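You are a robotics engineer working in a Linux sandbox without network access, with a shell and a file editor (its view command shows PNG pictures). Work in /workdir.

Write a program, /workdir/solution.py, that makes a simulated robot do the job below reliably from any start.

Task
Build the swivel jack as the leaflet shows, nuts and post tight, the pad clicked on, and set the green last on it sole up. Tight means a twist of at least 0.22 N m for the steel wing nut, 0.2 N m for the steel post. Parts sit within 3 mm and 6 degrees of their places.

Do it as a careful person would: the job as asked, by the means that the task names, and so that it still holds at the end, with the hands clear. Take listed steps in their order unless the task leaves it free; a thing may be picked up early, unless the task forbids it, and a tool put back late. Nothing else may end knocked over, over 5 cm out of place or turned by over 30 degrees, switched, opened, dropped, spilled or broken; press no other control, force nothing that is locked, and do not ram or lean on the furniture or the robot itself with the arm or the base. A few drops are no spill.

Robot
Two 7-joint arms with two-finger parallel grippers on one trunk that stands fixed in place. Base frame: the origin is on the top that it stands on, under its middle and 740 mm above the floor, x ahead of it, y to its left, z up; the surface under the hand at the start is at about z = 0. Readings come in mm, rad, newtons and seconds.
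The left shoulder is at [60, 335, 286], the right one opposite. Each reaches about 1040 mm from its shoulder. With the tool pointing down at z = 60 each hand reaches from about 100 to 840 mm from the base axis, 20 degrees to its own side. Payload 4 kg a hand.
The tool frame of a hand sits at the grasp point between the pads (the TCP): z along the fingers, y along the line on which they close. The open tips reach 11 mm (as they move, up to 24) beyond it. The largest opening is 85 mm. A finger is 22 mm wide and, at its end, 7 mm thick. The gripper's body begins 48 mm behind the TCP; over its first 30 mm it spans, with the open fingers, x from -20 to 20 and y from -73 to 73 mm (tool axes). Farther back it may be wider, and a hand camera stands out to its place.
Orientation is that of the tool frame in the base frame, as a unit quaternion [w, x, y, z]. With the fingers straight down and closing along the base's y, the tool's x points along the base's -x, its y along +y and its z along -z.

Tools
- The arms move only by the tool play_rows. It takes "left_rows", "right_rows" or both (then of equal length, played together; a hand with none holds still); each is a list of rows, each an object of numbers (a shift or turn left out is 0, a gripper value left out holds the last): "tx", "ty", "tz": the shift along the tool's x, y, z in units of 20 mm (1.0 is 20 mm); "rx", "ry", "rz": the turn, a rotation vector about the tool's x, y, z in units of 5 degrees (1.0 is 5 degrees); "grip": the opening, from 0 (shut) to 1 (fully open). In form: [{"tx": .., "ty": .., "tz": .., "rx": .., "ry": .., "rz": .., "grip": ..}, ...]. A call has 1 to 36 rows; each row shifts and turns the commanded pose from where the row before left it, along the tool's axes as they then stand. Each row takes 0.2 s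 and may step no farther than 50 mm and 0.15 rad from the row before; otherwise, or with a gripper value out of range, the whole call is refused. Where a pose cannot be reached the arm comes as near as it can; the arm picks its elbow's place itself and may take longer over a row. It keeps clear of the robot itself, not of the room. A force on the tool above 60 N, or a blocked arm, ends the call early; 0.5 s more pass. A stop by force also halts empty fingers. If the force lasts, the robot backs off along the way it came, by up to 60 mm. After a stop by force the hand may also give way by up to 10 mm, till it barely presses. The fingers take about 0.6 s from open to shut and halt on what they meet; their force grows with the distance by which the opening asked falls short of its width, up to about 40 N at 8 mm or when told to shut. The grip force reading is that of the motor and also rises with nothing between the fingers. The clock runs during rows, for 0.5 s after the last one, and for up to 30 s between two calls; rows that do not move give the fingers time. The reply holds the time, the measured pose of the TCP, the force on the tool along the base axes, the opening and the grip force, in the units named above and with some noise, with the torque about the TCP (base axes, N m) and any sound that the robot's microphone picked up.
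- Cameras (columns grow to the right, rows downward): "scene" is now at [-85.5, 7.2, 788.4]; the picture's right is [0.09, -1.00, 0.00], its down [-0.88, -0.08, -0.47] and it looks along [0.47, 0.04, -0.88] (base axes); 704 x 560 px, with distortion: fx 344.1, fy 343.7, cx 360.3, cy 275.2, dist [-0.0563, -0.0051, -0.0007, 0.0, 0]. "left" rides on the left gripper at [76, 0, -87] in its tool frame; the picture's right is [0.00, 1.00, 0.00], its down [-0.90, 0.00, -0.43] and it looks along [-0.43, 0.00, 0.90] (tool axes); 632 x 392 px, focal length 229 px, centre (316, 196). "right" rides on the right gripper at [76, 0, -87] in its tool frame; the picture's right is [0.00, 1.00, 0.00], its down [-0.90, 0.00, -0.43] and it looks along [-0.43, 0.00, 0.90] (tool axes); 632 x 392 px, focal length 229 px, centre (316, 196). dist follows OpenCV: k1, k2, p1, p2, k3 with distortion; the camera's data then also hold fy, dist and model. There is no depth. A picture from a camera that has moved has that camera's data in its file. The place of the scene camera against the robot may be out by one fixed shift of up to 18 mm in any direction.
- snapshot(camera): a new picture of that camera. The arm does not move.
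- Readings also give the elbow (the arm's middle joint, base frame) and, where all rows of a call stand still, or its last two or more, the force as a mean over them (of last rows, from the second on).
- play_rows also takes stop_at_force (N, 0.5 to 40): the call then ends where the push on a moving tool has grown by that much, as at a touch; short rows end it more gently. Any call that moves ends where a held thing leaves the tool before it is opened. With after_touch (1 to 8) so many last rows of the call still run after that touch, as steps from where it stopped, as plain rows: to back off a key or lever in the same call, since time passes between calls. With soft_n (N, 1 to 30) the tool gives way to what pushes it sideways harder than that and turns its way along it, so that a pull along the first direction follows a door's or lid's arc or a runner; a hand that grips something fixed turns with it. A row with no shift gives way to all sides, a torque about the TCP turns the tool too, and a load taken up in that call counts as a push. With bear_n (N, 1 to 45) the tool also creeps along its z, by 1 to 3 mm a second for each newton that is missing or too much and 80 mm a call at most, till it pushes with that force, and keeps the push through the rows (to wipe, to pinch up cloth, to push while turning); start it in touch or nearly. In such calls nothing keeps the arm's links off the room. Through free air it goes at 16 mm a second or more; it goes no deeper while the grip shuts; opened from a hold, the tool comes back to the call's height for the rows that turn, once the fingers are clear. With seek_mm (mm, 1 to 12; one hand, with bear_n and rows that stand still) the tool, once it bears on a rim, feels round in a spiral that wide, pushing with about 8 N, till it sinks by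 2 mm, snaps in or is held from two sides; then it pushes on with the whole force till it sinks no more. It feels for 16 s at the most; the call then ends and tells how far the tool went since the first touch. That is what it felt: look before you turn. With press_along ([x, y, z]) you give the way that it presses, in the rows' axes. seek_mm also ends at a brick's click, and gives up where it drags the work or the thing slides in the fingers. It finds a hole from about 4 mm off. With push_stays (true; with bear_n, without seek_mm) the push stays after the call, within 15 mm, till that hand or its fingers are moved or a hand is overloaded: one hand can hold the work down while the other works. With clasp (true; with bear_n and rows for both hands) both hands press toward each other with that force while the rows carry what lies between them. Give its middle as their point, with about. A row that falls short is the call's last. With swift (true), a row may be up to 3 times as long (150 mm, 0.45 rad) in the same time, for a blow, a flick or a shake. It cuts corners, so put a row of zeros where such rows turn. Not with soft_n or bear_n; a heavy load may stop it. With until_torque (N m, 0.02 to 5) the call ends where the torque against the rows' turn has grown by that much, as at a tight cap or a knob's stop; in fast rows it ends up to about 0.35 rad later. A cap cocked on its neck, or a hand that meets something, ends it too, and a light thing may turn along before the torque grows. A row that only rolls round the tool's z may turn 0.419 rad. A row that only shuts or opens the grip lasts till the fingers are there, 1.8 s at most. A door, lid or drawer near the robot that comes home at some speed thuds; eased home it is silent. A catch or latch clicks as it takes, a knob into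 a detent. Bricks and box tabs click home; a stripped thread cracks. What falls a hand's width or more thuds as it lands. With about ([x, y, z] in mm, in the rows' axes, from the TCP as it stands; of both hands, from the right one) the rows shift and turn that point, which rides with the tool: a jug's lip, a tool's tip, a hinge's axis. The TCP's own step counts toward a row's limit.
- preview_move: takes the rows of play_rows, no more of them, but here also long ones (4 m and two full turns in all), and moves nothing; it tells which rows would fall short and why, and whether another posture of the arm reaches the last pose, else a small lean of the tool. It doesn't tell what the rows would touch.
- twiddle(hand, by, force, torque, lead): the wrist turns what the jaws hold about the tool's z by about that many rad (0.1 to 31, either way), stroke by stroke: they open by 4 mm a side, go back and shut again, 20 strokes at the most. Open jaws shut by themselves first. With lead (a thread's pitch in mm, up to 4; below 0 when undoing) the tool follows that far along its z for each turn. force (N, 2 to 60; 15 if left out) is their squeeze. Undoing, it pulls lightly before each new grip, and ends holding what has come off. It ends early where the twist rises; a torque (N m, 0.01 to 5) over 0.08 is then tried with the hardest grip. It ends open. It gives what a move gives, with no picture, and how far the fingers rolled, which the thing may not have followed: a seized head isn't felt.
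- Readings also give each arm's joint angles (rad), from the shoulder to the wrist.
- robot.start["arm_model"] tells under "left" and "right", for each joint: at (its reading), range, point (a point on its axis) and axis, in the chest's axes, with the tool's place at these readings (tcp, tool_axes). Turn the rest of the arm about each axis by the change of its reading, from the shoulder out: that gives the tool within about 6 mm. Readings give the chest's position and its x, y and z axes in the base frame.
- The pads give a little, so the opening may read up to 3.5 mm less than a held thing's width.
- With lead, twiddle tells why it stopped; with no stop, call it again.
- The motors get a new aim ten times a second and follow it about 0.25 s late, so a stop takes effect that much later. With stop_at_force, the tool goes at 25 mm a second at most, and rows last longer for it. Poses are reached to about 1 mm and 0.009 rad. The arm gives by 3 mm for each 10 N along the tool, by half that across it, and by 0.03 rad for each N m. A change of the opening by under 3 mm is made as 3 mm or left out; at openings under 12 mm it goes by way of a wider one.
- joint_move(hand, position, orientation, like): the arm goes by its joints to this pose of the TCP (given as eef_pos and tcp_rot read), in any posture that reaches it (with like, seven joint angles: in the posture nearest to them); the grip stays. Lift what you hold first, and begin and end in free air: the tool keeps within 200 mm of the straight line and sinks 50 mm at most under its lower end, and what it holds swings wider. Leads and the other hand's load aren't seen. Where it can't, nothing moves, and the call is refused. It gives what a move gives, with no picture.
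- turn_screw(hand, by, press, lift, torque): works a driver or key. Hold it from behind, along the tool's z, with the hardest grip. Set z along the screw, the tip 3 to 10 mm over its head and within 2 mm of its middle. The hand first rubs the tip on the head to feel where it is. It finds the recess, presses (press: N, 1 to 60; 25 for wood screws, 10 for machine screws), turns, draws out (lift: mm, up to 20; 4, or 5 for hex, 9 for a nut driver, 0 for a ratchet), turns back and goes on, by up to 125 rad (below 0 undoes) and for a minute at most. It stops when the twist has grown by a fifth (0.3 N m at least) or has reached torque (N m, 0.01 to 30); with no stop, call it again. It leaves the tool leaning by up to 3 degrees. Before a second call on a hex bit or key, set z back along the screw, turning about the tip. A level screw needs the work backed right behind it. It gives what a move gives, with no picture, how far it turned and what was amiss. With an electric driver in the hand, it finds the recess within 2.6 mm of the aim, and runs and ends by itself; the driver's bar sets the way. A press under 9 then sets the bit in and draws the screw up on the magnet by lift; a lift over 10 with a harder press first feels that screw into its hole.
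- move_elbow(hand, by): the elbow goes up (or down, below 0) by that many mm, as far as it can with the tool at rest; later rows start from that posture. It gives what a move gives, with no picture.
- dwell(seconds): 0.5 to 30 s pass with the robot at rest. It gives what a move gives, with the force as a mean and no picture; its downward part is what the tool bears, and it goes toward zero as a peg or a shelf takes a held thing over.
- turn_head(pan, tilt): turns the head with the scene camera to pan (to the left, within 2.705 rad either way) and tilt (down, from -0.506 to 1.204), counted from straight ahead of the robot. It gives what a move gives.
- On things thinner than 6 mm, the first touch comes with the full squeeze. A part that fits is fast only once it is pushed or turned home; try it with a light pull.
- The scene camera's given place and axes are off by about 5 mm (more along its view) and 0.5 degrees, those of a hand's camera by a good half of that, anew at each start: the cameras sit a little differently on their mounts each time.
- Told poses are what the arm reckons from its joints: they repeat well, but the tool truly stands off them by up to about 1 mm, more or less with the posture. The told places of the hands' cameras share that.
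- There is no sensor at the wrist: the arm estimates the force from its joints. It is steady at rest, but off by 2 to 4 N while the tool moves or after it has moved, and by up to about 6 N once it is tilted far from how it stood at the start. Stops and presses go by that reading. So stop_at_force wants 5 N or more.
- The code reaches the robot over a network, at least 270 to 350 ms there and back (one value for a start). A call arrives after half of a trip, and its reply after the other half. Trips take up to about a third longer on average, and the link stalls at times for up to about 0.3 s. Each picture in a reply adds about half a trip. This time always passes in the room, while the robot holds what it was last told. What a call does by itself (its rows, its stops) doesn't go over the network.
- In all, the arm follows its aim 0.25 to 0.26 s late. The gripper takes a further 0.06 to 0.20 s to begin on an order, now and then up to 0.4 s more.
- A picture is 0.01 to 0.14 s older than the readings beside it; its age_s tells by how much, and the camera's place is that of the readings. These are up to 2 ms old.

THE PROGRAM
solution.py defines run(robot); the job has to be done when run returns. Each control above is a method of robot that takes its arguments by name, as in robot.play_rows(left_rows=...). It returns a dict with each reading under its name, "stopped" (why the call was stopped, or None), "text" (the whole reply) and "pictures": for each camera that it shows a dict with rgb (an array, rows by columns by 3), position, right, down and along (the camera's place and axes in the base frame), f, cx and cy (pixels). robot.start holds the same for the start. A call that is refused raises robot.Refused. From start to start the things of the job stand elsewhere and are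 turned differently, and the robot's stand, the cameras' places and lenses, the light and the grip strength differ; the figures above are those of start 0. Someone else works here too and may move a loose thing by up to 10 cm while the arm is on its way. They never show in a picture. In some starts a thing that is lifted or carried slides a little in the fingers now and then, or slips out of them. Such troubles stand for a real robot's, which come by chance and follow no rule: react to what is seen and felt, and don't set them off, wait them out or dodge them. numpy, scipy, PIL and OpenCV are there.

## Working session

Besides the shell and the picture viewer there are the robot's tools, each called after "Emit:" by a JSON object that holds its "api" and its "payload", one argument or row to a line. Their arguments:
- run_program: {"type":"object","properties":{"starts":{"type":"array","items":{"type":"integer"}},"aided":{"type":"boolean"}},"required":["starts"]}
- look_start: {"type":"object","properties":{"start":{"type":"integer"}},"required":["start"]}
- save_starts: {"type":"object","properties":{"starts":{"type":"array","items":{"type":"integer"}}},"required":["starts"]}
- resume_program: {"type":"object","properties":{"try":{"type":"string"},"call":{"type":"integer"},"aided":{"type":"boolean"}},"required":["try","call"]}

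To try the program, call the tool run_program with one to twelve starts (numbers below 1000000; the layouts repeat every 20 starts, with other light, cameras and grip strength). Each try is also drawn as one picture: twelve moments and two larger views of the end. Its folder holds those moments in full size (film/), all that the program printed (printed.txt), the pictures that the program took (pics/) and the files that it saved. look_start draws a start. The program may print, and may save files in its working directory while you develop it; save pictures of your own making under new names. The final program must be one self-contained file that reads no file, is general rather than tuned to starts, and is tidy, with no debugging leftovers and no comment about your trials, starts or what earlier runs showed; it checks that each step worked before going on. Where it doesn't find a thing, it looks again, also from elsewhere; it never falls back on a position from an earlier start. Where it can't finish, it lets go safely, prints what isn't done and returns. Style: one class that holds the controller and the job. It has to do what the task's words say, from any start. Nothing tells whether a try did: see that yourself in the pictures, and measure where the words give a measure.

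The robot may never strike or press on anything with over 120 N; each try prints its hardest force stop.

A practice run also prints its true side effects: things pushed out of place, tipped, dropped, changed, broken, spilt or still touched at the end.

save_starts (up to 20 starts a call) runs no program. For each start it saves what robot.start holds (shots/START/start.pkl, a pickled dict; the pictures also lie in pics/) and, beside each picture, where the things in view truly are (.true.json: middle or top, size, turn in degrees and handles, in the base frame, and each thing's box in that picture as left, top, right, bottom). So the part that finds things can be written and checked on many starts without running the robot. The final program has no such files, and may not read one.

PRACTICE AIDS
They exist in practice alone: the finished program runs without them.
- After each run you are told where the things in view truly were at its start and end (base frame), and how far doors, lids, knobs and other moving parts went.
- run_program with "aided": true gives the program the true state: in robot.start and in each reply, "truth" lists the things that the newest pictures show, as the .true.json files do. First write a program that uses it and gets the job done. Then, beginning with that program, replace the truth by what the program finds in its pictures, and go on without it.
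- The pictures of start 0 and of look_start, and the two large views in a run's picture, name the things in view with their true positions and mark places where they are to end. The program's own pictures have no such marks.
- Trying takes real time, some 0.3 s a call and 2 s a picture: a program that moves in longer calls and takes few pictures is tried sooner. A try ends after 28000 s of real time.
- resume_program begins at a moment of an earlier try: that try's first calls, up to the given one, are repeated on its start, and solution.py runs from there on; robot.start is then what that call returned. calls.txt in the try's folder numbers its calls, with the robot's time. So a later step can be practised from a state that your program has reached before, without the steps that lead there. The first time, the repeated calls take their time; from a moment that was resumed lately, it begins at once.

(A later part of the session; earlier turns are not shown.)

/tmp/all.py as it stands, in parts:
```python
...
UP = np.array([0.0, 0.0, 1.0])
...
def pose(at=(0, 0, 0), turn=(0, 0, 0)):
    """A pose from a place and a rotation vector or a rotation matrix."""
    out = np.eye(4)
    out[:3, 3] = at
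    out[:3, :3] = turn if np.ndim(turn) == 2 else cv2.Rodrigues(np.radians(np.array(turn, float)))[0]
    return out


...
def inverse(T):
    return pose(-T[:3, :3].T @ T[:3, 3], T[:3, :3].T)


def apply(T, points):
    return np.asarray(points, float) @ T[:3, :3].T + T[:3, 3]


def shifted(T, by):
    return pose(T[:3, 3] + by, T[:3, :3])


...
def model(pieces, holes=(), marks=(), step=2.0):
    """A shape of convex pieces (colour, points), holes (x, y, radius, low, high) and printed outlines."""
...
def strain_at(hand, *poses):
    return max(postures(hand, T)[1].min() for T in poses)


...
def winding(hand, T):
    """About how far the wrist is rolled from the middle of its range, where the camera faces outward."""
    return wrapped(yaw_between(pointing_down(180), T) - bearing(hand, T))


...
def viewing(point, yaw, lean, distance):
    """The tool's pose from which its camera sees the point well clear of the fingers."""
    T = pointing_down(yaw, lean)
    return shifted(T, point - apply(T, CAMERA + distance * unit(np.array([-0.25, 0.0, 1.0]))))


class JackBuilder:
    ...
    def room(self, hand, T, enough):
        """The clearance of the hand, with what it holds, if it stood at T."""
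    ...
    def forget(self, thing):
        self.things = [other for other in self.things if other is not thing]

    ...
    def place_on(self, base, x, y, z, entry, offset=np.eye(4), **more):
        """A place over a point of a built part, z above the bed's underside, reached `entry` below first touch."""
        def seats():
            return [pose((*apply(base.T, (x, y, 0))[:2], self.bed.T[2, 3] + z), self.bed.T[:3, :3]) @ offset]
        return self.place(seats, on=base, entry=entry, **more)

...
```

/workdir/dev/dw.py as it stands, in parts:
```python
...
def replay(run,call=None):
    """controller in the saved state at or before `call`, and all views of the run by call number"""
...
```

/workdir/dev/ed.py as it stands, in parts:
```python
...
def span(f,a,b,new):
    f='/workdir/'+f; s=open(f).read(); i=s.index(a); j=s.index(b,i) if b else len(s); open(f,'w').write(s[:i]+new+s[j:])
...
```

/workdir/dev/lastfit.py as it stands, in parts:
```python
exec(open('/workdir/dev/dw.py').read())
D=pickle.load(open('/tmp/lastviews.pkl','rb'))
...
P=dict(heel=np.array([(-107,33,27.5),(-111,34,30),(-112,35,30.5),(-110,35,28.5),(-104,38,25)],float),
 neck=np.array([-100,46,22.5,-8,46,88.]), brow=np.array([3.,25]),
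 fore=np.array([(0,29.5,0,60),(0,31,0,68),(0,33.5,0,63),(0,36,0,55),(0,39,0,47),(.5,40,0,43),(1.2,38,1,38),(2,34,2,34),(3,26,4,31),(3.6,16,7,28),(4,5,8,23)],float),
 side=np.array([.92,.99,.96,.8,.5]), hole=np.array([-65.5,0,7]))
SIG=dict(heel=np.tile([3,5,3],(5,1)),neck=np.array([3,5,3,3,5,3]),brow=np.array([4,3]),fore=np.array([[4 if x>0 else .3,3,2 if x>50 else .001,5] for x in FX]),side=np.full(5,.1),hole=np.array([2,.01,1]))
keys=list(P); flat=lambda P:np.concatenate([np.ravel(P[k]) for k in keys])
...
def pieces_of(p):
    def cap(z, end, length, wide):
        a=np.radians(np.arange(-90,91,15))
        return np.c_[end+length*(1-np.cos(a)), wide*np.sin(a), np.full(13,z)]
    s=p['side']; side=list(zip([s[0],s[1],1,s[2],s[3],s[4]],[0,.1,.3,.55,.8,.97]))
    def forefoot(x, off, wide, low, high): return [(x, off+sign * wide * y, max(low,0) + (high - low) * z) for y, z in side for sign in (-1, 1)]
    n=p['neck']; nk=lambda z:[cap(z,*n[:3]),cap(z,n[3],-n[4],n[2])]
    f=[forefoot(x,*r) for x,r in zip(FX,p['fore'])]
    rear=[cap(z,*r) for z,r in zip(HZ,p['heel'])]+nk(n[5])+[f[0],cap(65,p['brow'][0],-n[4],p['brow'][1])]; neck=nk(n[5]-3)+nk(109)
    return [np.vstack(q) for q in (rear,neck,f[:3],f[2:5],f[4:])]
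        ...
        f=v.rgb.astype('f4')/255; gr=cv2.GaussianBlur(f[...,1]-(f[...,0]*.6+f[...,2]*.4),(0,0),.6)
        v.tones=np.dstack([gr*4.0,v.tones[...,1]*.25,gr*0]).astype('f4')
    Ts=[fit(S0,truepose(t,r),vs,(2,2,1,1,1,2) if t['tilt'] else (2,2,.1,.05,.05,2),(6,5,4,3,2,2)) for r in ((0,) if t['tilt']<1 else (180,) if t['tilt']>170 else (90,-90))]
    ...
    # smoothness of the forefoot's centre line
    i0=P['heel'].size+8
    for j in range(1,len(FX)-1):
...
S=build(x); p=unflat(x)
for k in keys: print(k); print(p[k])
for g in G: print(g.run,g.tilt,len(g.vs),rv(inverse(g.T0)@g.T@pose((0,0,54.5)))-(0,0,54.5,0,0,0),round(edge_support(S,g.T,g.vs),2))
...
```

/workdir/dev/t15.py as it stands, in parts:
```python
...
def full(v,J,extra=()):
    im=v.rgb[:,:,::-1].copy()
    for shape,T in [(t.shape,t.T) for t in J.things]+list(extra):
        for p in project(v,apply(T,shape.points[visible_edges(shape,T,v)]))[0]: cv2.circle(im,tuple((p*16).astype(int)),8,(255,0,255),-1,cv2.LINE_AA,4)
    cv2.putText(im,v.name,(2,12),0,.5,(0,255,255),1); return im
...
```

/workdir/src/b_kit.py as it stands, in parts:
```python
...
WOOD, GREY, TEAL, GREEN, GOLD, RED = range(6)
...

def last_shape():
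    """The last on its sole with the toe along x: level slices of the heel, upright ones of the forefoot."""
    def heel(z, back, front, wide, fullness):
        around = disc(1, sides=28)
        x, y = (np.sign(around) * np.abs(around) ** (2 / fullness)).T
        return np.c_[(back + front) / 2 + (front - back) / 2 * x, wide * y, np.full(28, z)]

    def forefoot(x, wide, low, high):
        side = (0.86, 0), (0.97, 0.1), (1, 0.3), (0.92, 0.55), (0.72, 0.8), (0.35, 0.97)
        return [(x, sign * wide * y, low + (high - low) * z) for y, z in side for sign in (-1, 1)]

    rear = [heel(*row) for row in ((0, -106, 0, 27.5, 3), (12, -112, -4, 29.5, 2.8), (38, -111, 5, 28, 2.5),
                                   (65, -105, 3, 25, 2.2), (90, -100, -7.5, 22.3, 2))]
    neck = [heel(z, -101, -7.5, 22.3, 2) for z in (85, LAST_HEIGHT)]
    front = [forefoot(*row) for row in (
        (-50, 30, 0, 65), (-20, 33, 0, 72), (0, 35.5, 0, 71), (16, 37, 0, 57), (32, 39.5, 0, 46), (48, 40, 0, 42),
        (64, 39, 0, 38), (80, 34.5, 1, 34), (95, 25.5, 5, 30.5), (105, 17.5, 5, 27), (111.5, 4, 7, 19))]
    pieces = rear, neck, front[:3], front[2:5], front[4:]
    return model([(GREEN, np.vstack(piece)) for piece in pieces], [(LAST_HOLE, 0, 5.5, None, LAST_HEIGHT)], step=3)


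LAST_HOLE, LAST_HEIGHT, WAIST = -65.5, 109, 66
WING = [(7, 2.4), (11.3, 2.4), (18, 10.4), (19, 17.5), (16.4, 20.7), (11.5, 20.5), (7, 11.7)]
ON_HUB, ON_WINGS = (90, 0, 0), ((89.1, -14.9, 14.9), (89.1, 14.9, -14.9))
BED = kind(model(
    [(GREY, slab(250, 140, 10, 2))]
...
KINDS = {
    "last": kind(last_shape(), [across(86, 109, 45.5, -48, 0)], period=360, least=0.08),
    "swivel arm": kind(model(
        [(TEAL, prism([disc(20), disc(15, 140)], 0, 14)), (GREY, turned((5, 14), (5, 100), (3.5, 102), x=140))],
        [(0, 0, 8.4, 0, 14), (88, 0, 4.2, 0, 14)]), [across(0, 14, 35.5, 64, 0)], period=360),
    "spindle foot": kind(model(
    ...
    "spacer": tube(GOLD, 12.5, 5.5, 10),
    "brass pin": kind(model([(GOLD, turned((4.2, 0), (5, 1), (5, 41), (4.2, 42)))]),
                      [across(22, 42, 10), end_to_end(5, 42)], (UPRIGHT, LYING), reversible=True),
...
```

View /workdir/view/a.png

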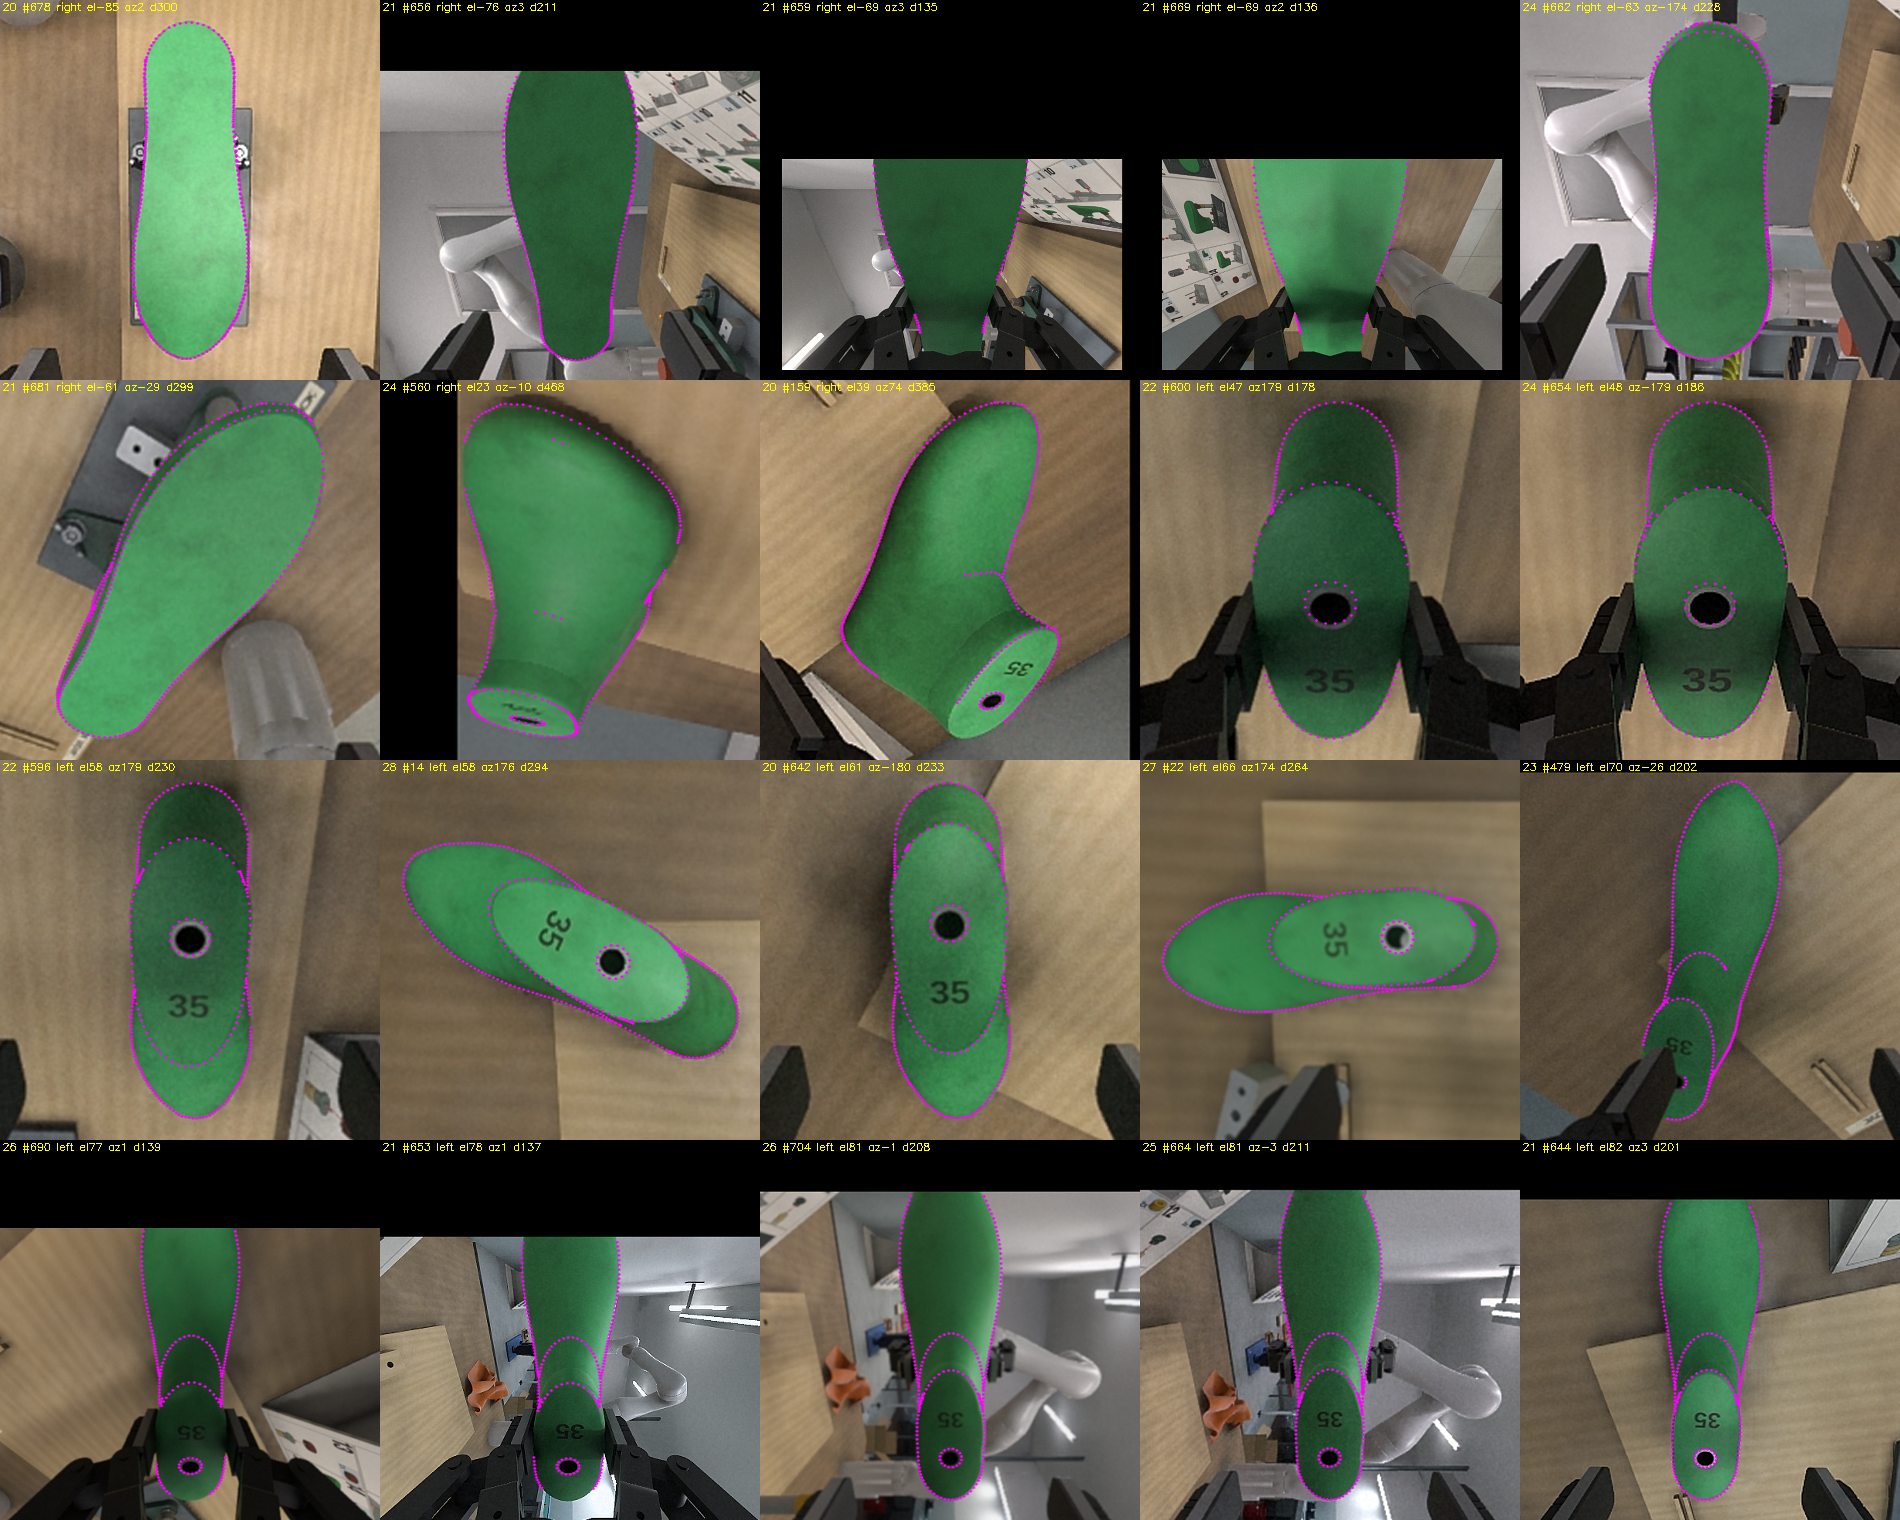

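```bash
cd /workdir; python3 - <<'E'
s=open('dev/lastfit.py').read()
s=s.replace("neck=np.array([-100,46,22.5,-8,46,88.])","neck=np.array([-100,31,21,-7,42,87.,22.5])").replace("neck=np.array([3,5,3,3,5,3])","neck=np.array([3,5,3,3,5,3,3])")
s=s.replace("cap(z,n[3],-n[4],n[2])","cap(z,n[3],-n[4],n[6])").replace("i0=P['heel'].size+8","i0=P['heel'].size+9")
s=s.replace("hole=np.array([-65.5,0,7])","hole=np.array([-65,0,5.5])").replace("hole=np.array([2,.01,1])","hole=np.array([2,.01,.2])")
s=s.replace("v.tones=np.dstack([gr*4.0,v.tones[...,1]*.25,gr*0]).astype('f4')","v.tones=v.tones if sys.argv[1]=='t' else np.dstack([gr*4.0,v.tones[...,1]*.25,gr*0]).astype('f4')")
s=s.replace("for k in keys: print(k); print(p[k])","np.set_printoptions(precision=2)\nfor k in keys: print(k,p[k].round(2).tolist())")
open('dev/lastfit.py','w').write(s)
E
python3 dev/lastfit.py g | grep -v "^017" | tail -9; python3 dev/lastfit.py t | grep -v "^017" | tail -9
```

```text
13 1.12 0.528
heel [[-106.75, 29.39, 28.13], [-110.36, 31.13, 29.53], [-111.67, 30.71, 28.68], [-109.98, 33.61, 26.84], [-104.15, 35.5, 24.73]]
neck [-99.8, 31.36, 21.38, -6.83, 40.73, 86.94, 21.02]
brow [7.69, 24.19]
fore [[-0.09, 28.73, 0.0, 55.25], [-0.08, 30.03, -0.0, 70.6], [-0.18, 33.6, 0.0, 56.92], [-0.16, 36.36, 0.0, 49.92], [0.07, 38.9, 0.0, 44.25], [0.62, 39.58, 0.0, 40.66], [1.25, 38.32, 0.96, 34.87], [2.05, 33.78, 2.12, 31.88], [2.99, 25.65, 4.69, 29.35], [3.62, 15.93, 6.94, 27.57], [4.0, 4.58, 8.48, 23.33]]
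side [0.96, 0.98, 0.98, 0.86, 0.62]
hole [-64.93, -0.0, 6.5]
[-111.67  -38.96    0.  ] [111.   40.2 109. ]
63
13 0.82 0.443
heel [[-107.34, 31.67, 28.11], [-110.83, 32.91, 29.85], [-112.15, 31.23, 28.7], [-109.66, 33.49, 27.06], [-104.91, 36.81, 24.67]]
neck [-100.0, 31.97, 21.18, -7.64, 42.38, 86.77, 20.98]
brow [7.07, 24.25]
fore [[-0.08, 28.96, 0.0, 58.39], [-0.12, 30.48, -0.0, 71.69], [-0.25, 33.85, 0.0, 58.21], [-0.24, 36.66, 0.0, 51.75], [0.01, 39.26, 0.0, 45.44], [0.54, 39.86, 0.0, 41.93], [1.19, 38.64, 0.74, 36.13], [1.99, 34.21, 1.98, 32.39], [2.9, 25.86, 4.42, 30.01], [3.57, 15.87, 6.75, 27.81], [3.97, 3.88, 8.42, 23.08]]
side [0.94, 0.97, 0.96, 0.83, 0.59]
hole [-64.56, 0.0, 5.4]
[-112.15  -39.32    0.  ] [111.   40.4 109. ]
60
```

View /workdir/view/a.png

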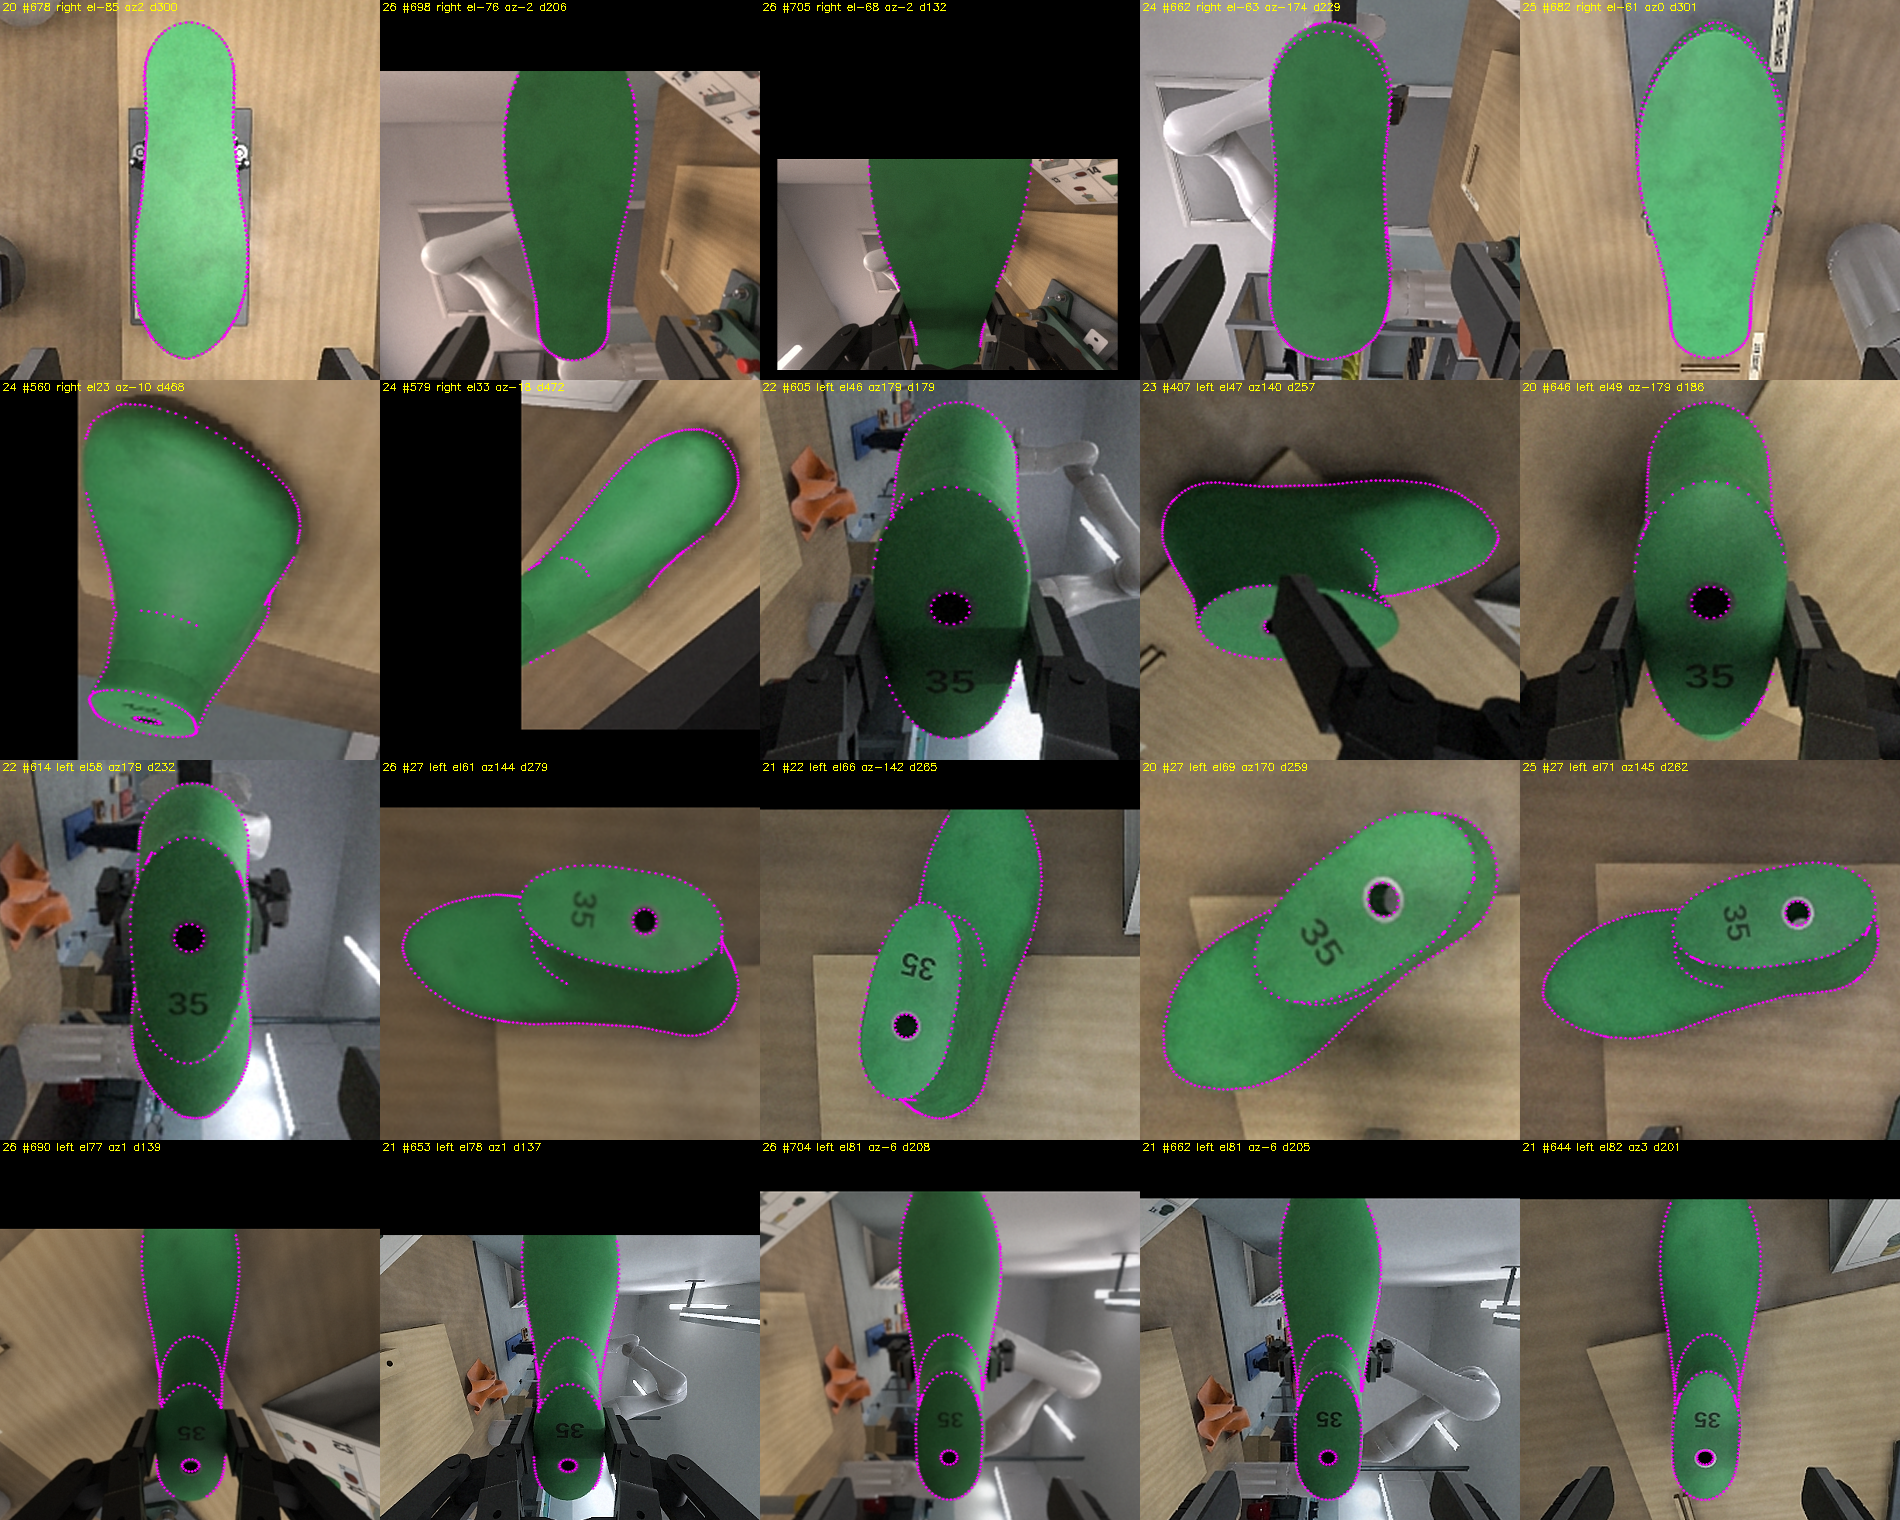

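```bash
cd /workdir; cat > /tmp/e1.py <<'E'
exec(open('/workdir/dev/ed.py').read())
span(K,'def last_shape():','WING = [','''def last_shape():
    """The last on its sole with the toe along x: level slices of the heel, upright ones of the forefoot."""
    def rounded_end(z, end, length, wide):
        a = np.radians(np.arange(-90, 91, 15))
        return np.c_[end + length * (1 - np.cos(a)), wide * np.sin(a), np.full(len(a), z)]

    def neck(z):
        return [rounded_end(z, -100, 32, 21.2), rounded_end(z, -7.3, -42, 21.2)]

    def forefoot(x, middle, wide, low, high):
        side = (0.94, 0), (1, 0.25), (0.96, 0.55), (0.83, 0.8), (0.59, 0.97)
        return [(x, middle + sign * wide * y, low + (high - low) * z) for y, z in side for sign in (-1, 1)]

    heel = [rounded_end(*row) for row in ((0, -107.2, 31, 28.1), (9, -110.7, 32, 29.8), (24, -112, 31, 28.7),
                                          (42, -109.8, 33.5, 27), (65, -104.6, 36.5, 24.7), (65, 7.3, -42, 24.2))]
    front = [forefoot(*row) for row in (
        (-45, 0, 28.9, 0, 58), (-20, 0, 30.3, 0, 71), (0, 0, 33.7, 0, 58), (14, 0, 36.5, 0, 51), (30, 0, 39.1, 0, 45),
        (48, 0.6, 39.7, 0, 41.5), (64, 1.2, 38.5, 0.8, 36), (80, 2, 34, 2, 32.3), (95, 3, 25.8, 4.5, 29.8),
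        (105, 3.6, 15.9, 6.8, 27.7), (111, 4, 4.2, 8.4, 23))]
    pieces = heel + neck(87) + front[:1], neck(84) + neck(LAST_HEIGHT), front[:3], front[2:5], front[4:]
    return model([(GREEN, np.vstack(piece)) for piece in pieces], [(LAST_HOLE, 0, 5.4, None, LAST_HEIGHT)], step=3)


LAST_HOLE, LAST_HEIGHT, WAIST = -64.7, 109, 66
''')
E
cat dev/ed.py; python3 /tmp/e1.py; sed -n 28,58p src/b_kit.py
cat > /tmp/l4.py <<'E'
exec(open('/workdir/dev/dw.py').read())
for run in ['017_start20','017_start21','017_start22','017_start24']:
    J,V=replay(run,10000)
    last=[t for t in J.things if t.name=='last']
    for t in last: J.forget(t)
    pin=[t for t in J.things if t.name=='brass pin'][0]
    place=J.place_on(pin,0,0,86,28,pose((-LAST_HOLE,0,LAST_HEIGHT),(180,0,0)),keyed=360)
    seat=place.seats()[0]; grip=pose((-28,0,14)); print(run,pin.T[:3,3])
    J.reading=dict(J.reading); T=shifted(seat@grip,64*UP)
    J.reading['right_eef_pos']=T[:3,3]; J.reading['right_tcp_rot']=np.roll(Rotation.from_matrix(T[:3,:3]).as_quat(),1); J.reading['right_gripper_width']=66; J.reading['left_gripper_width']=85
    J.held['right']=Record(shape=KINDS['last'],in_hand=inverse(grip)); J.held['left']=None
    for lean in (-50,-62,-75):
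        row=[]
        for yaw in range(20,171,15):
            P=viewing(apply(pin.T,(0,0,70)),yaw,lean,240); row.append('%d:%4.1f/%2.0f/%4.0f'%(yaw,strain_at('left',P),J.room('left',P,40),winding('left',P)))
        print(lean,' '.join(row))
E
python3 /tmp/l4.py
```

```text
def sub(f,a,b,n=1):
    f='/workdir/'+f; s=open(f).read(); assert s.count(a)>=1,(f,a); assert n!=1 or s.count(a)==1,(f,a,s.count(a)); open(f,'w').write(s.replace(a,b))
def span(f,a,b,new):
    f='/workdir/'+f; s=open(f).read(); i=s.index(a); j=s.index(b,i) if b else len(s); open(f,'w').write(s[:i]+new+s[j:])
A,K,C,D,E,G,H,I,B=('src/'+n+'.py' for n in 'a_geo b_kit c_vis d_find e_arm g_class h_job i_put k_build'.split())
    shape.holds, shape.rests, shape.period, shape.reversible = holds, rests, period, reversible
    shape.colour, shape.least = shape.solids[0].colour, least
    return shape


def tube(colour, outer, inner, height):
    shape = model([(colour, turned((outer, 0), (outer, height)))], [(0, 0, inner, 0, height)])
    long = height > 2 * outer
    return kind(shape, [across(0, height, 2 * outer)] + long * [end_to_end(outer, height)],
                (UPRIGHT,) + long * (LYING,), reversible=True)


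def last_shape():
    """The last on its sole with the toe along x: level slices of the heel, upright ones of the forefoot."""
    def rounded_end(z, end, length, wide):
        a = np.radians(np.arange(-90, 91, 15))
        return np.c_[end + length * (1 - np.cos(a)), wide * np.sin(a), np.full(len(a), z)]

    def neck(z):
        return [rounded_end(z, -100, 32, 21.2), rounded_end(z, -7.3, -42, 21.2)]

    def forefoot(x, middle, wide, low, high):
        side = (0.94, 0), (1, 0.25), (0.96, 0.55), (0.83, 0.8), (0.59, 0.97)
        return [(x, middle + sign * wide * y, low + (high - low) * z) for y, z in side for sign in (-1, 1)]

    heel = [rounded_end(*row) for row in ((0, -107.2, 31, 28.1), (9, -110.7, 32, 29.8), (24, -112, 31, 28.7),
                                          (42, -109.8, 33.5, 27), (65, -104.6, 36.5, 24.7), (65, 7.3, -42, 24.2))]
    front = [forefoot(*row) for row in (
        (-45, 0, 28.9, 0, 58), (-20, 0, 30.3, 0, 71), (0, 0, 33.7, 0, 58), (14, 0, 36.5, 0, 51), (30, 0, 39.1, 0, 45),
        (48, 0.6, 39.7, 0, 41.5), (64, 1.2, 38.5, 0.8, 36), (80, 2, 34, 2, 32.3), (95, 3, 25.8, 4.5, 29.8),
        (105, 3.6, 15.9, 6.8, 27.7), (111, 4, 4.2, 8.4, 23))]
017_start20 [251.1 133.1  85.9]
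-50 20: 0.4/ 9/-152 35: 0.1/40/-146 50: 0.1/40/-140 65: 0.1/40/-135 80: 0.1/40/-131 95: 0.4/40/-130 110: inf/ 8/-134 125: inf/-35/-154 140: inf/-36/ 159 155: inf/ 1/ 135 170: 0.6/39/ 130
-62 20: 1.0/-36/-154 35: 0.3/11/-149 50: 0.1/40/-144 65: 0.1/40/-140 80: 0.2/40/-138 95: 0.6/40/-138 110: inf/-3/-145 125: inf/-49/-163 140: inf/-46/ 167 155: inf/-7/ 146 170: 1.5/37/ 138
-75 20: 1.9/-44/-155 35: 0.7/-15/-150 50: 0.3/40/-146 65: 0.3/40/-143 80: 0.3/40/-141 95: 0.6/40/-143 110: inf/-10/-150 125: inf/-49/-166 140: inf/-47/ 169 155: inf/-14/ 151 170: 0.6/37/ 143
017_start21 [249.8 282.4  86. ]
-50 20: 1.1/11/-168 35: 0.7/40/-163 50: 0.3/40/-158 65: 0.1/40/-154 80: 0.1/40/-150 95: 0.1/40/-148 110: 0.1/31/-147 125: 0.2/-5/-149 140: inf/-45/-156 155: inf/-47/-169 170: inf/-48/ 173
-62 20: 2.0/-34/-169 35: 1.3/14/-164 50: 0.7/40/-160 65: 0.3/40/-156 80: 0.2/40/-153 95: 0.2/40/-152 110: 0.3/40/-152 125: 0.3/-4/-154 140: 1.0/-46/-161 155: inf/-50/-171 170: inf/-48/ 175
-75 20: inf/-44/-169 35: 2.3/-13/-165 50: 1.3/40/-161 65: 0.6/40/-158 80: 0.3/40/-155 95: 0.3/40/-154 110: 0.3/40/-154 125: 0.3/-2/-157 140: 0.5/-47/-163 155: 0.7/-48/-173 170: inf/-51/ 176
017_start22 [300.4 183.2  85.9]
-50 20: 1.1/10/-157 35: 0.4/40/-151 50: 0.1/40/-145 65: 0.1/40/-139 80: 0.1/40/-134 95: 0.1/40/-130 110: 0.4/40/-128 125: inf/ 7/-132 140: inf/-35/-154 155: inf/-36/ 155 170: inf/ 5/ 132
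-62 20: 2.5/-35/-159 35: 1.0/13/-153 50: 0.3/40/-148 65: 0.1/40/-143 80: 0.1/40/-139 95: 0.2/40/-136 110: 0.6/40/-137 125: inf/ 2/-143 140: inf/-49/-163 155: inf/-49/ 164 170: inf/ 1/ 144
-75 20: inf/-44/-160 35: 1.9/-14/-155 50: 0.7/40/-150 65: 0.3/40/-145 80: 0.3/40/-142 95: 0.3/40/-140 110: 0.6/40/-142 125: inf/-6/-149 140: inf/-51/-167 155: inf/-50/ 167 170: inf/-8/ 149
017_start24 [250.2 233.2  86. ]
-50 20: 0.8/10/-162 35: 0.3/40/-157 50: 0.1/40/-152 65: 0.1/40/-148 80: 0.1/40/-145 95: 0.1/40/-143 110: 0.2/15/-144 125: inf/-30/-150 140: inf/-47/-163 155: inf/-49/ 175 170: inf/-47/ 157
-62 20: 1.6/-35/-164 35: 0.8/13/-159 50: 0.4/40/-155 65: 0.2/40/-152 80: 0.2/40/-149 95: 0.3/40/-148 110: 0.3/14/-150 125: inf/-31/-156 140: inf/-47/-167 155: inf/-47/ 177 170: inf/-47/ 162
-75 20: inf/-44/-165 35: 1.6/-14/-160 50: 0.7/40/-157 65: 0.3/40/-154 80: 0.3/40/-151 95: 0.3/40/-151 110: 0.3/14/-153 125: 0.6/-31/-159 140: inf/-49/-169 155: inf/-50/ 177 170: inf/-42/ 164
```

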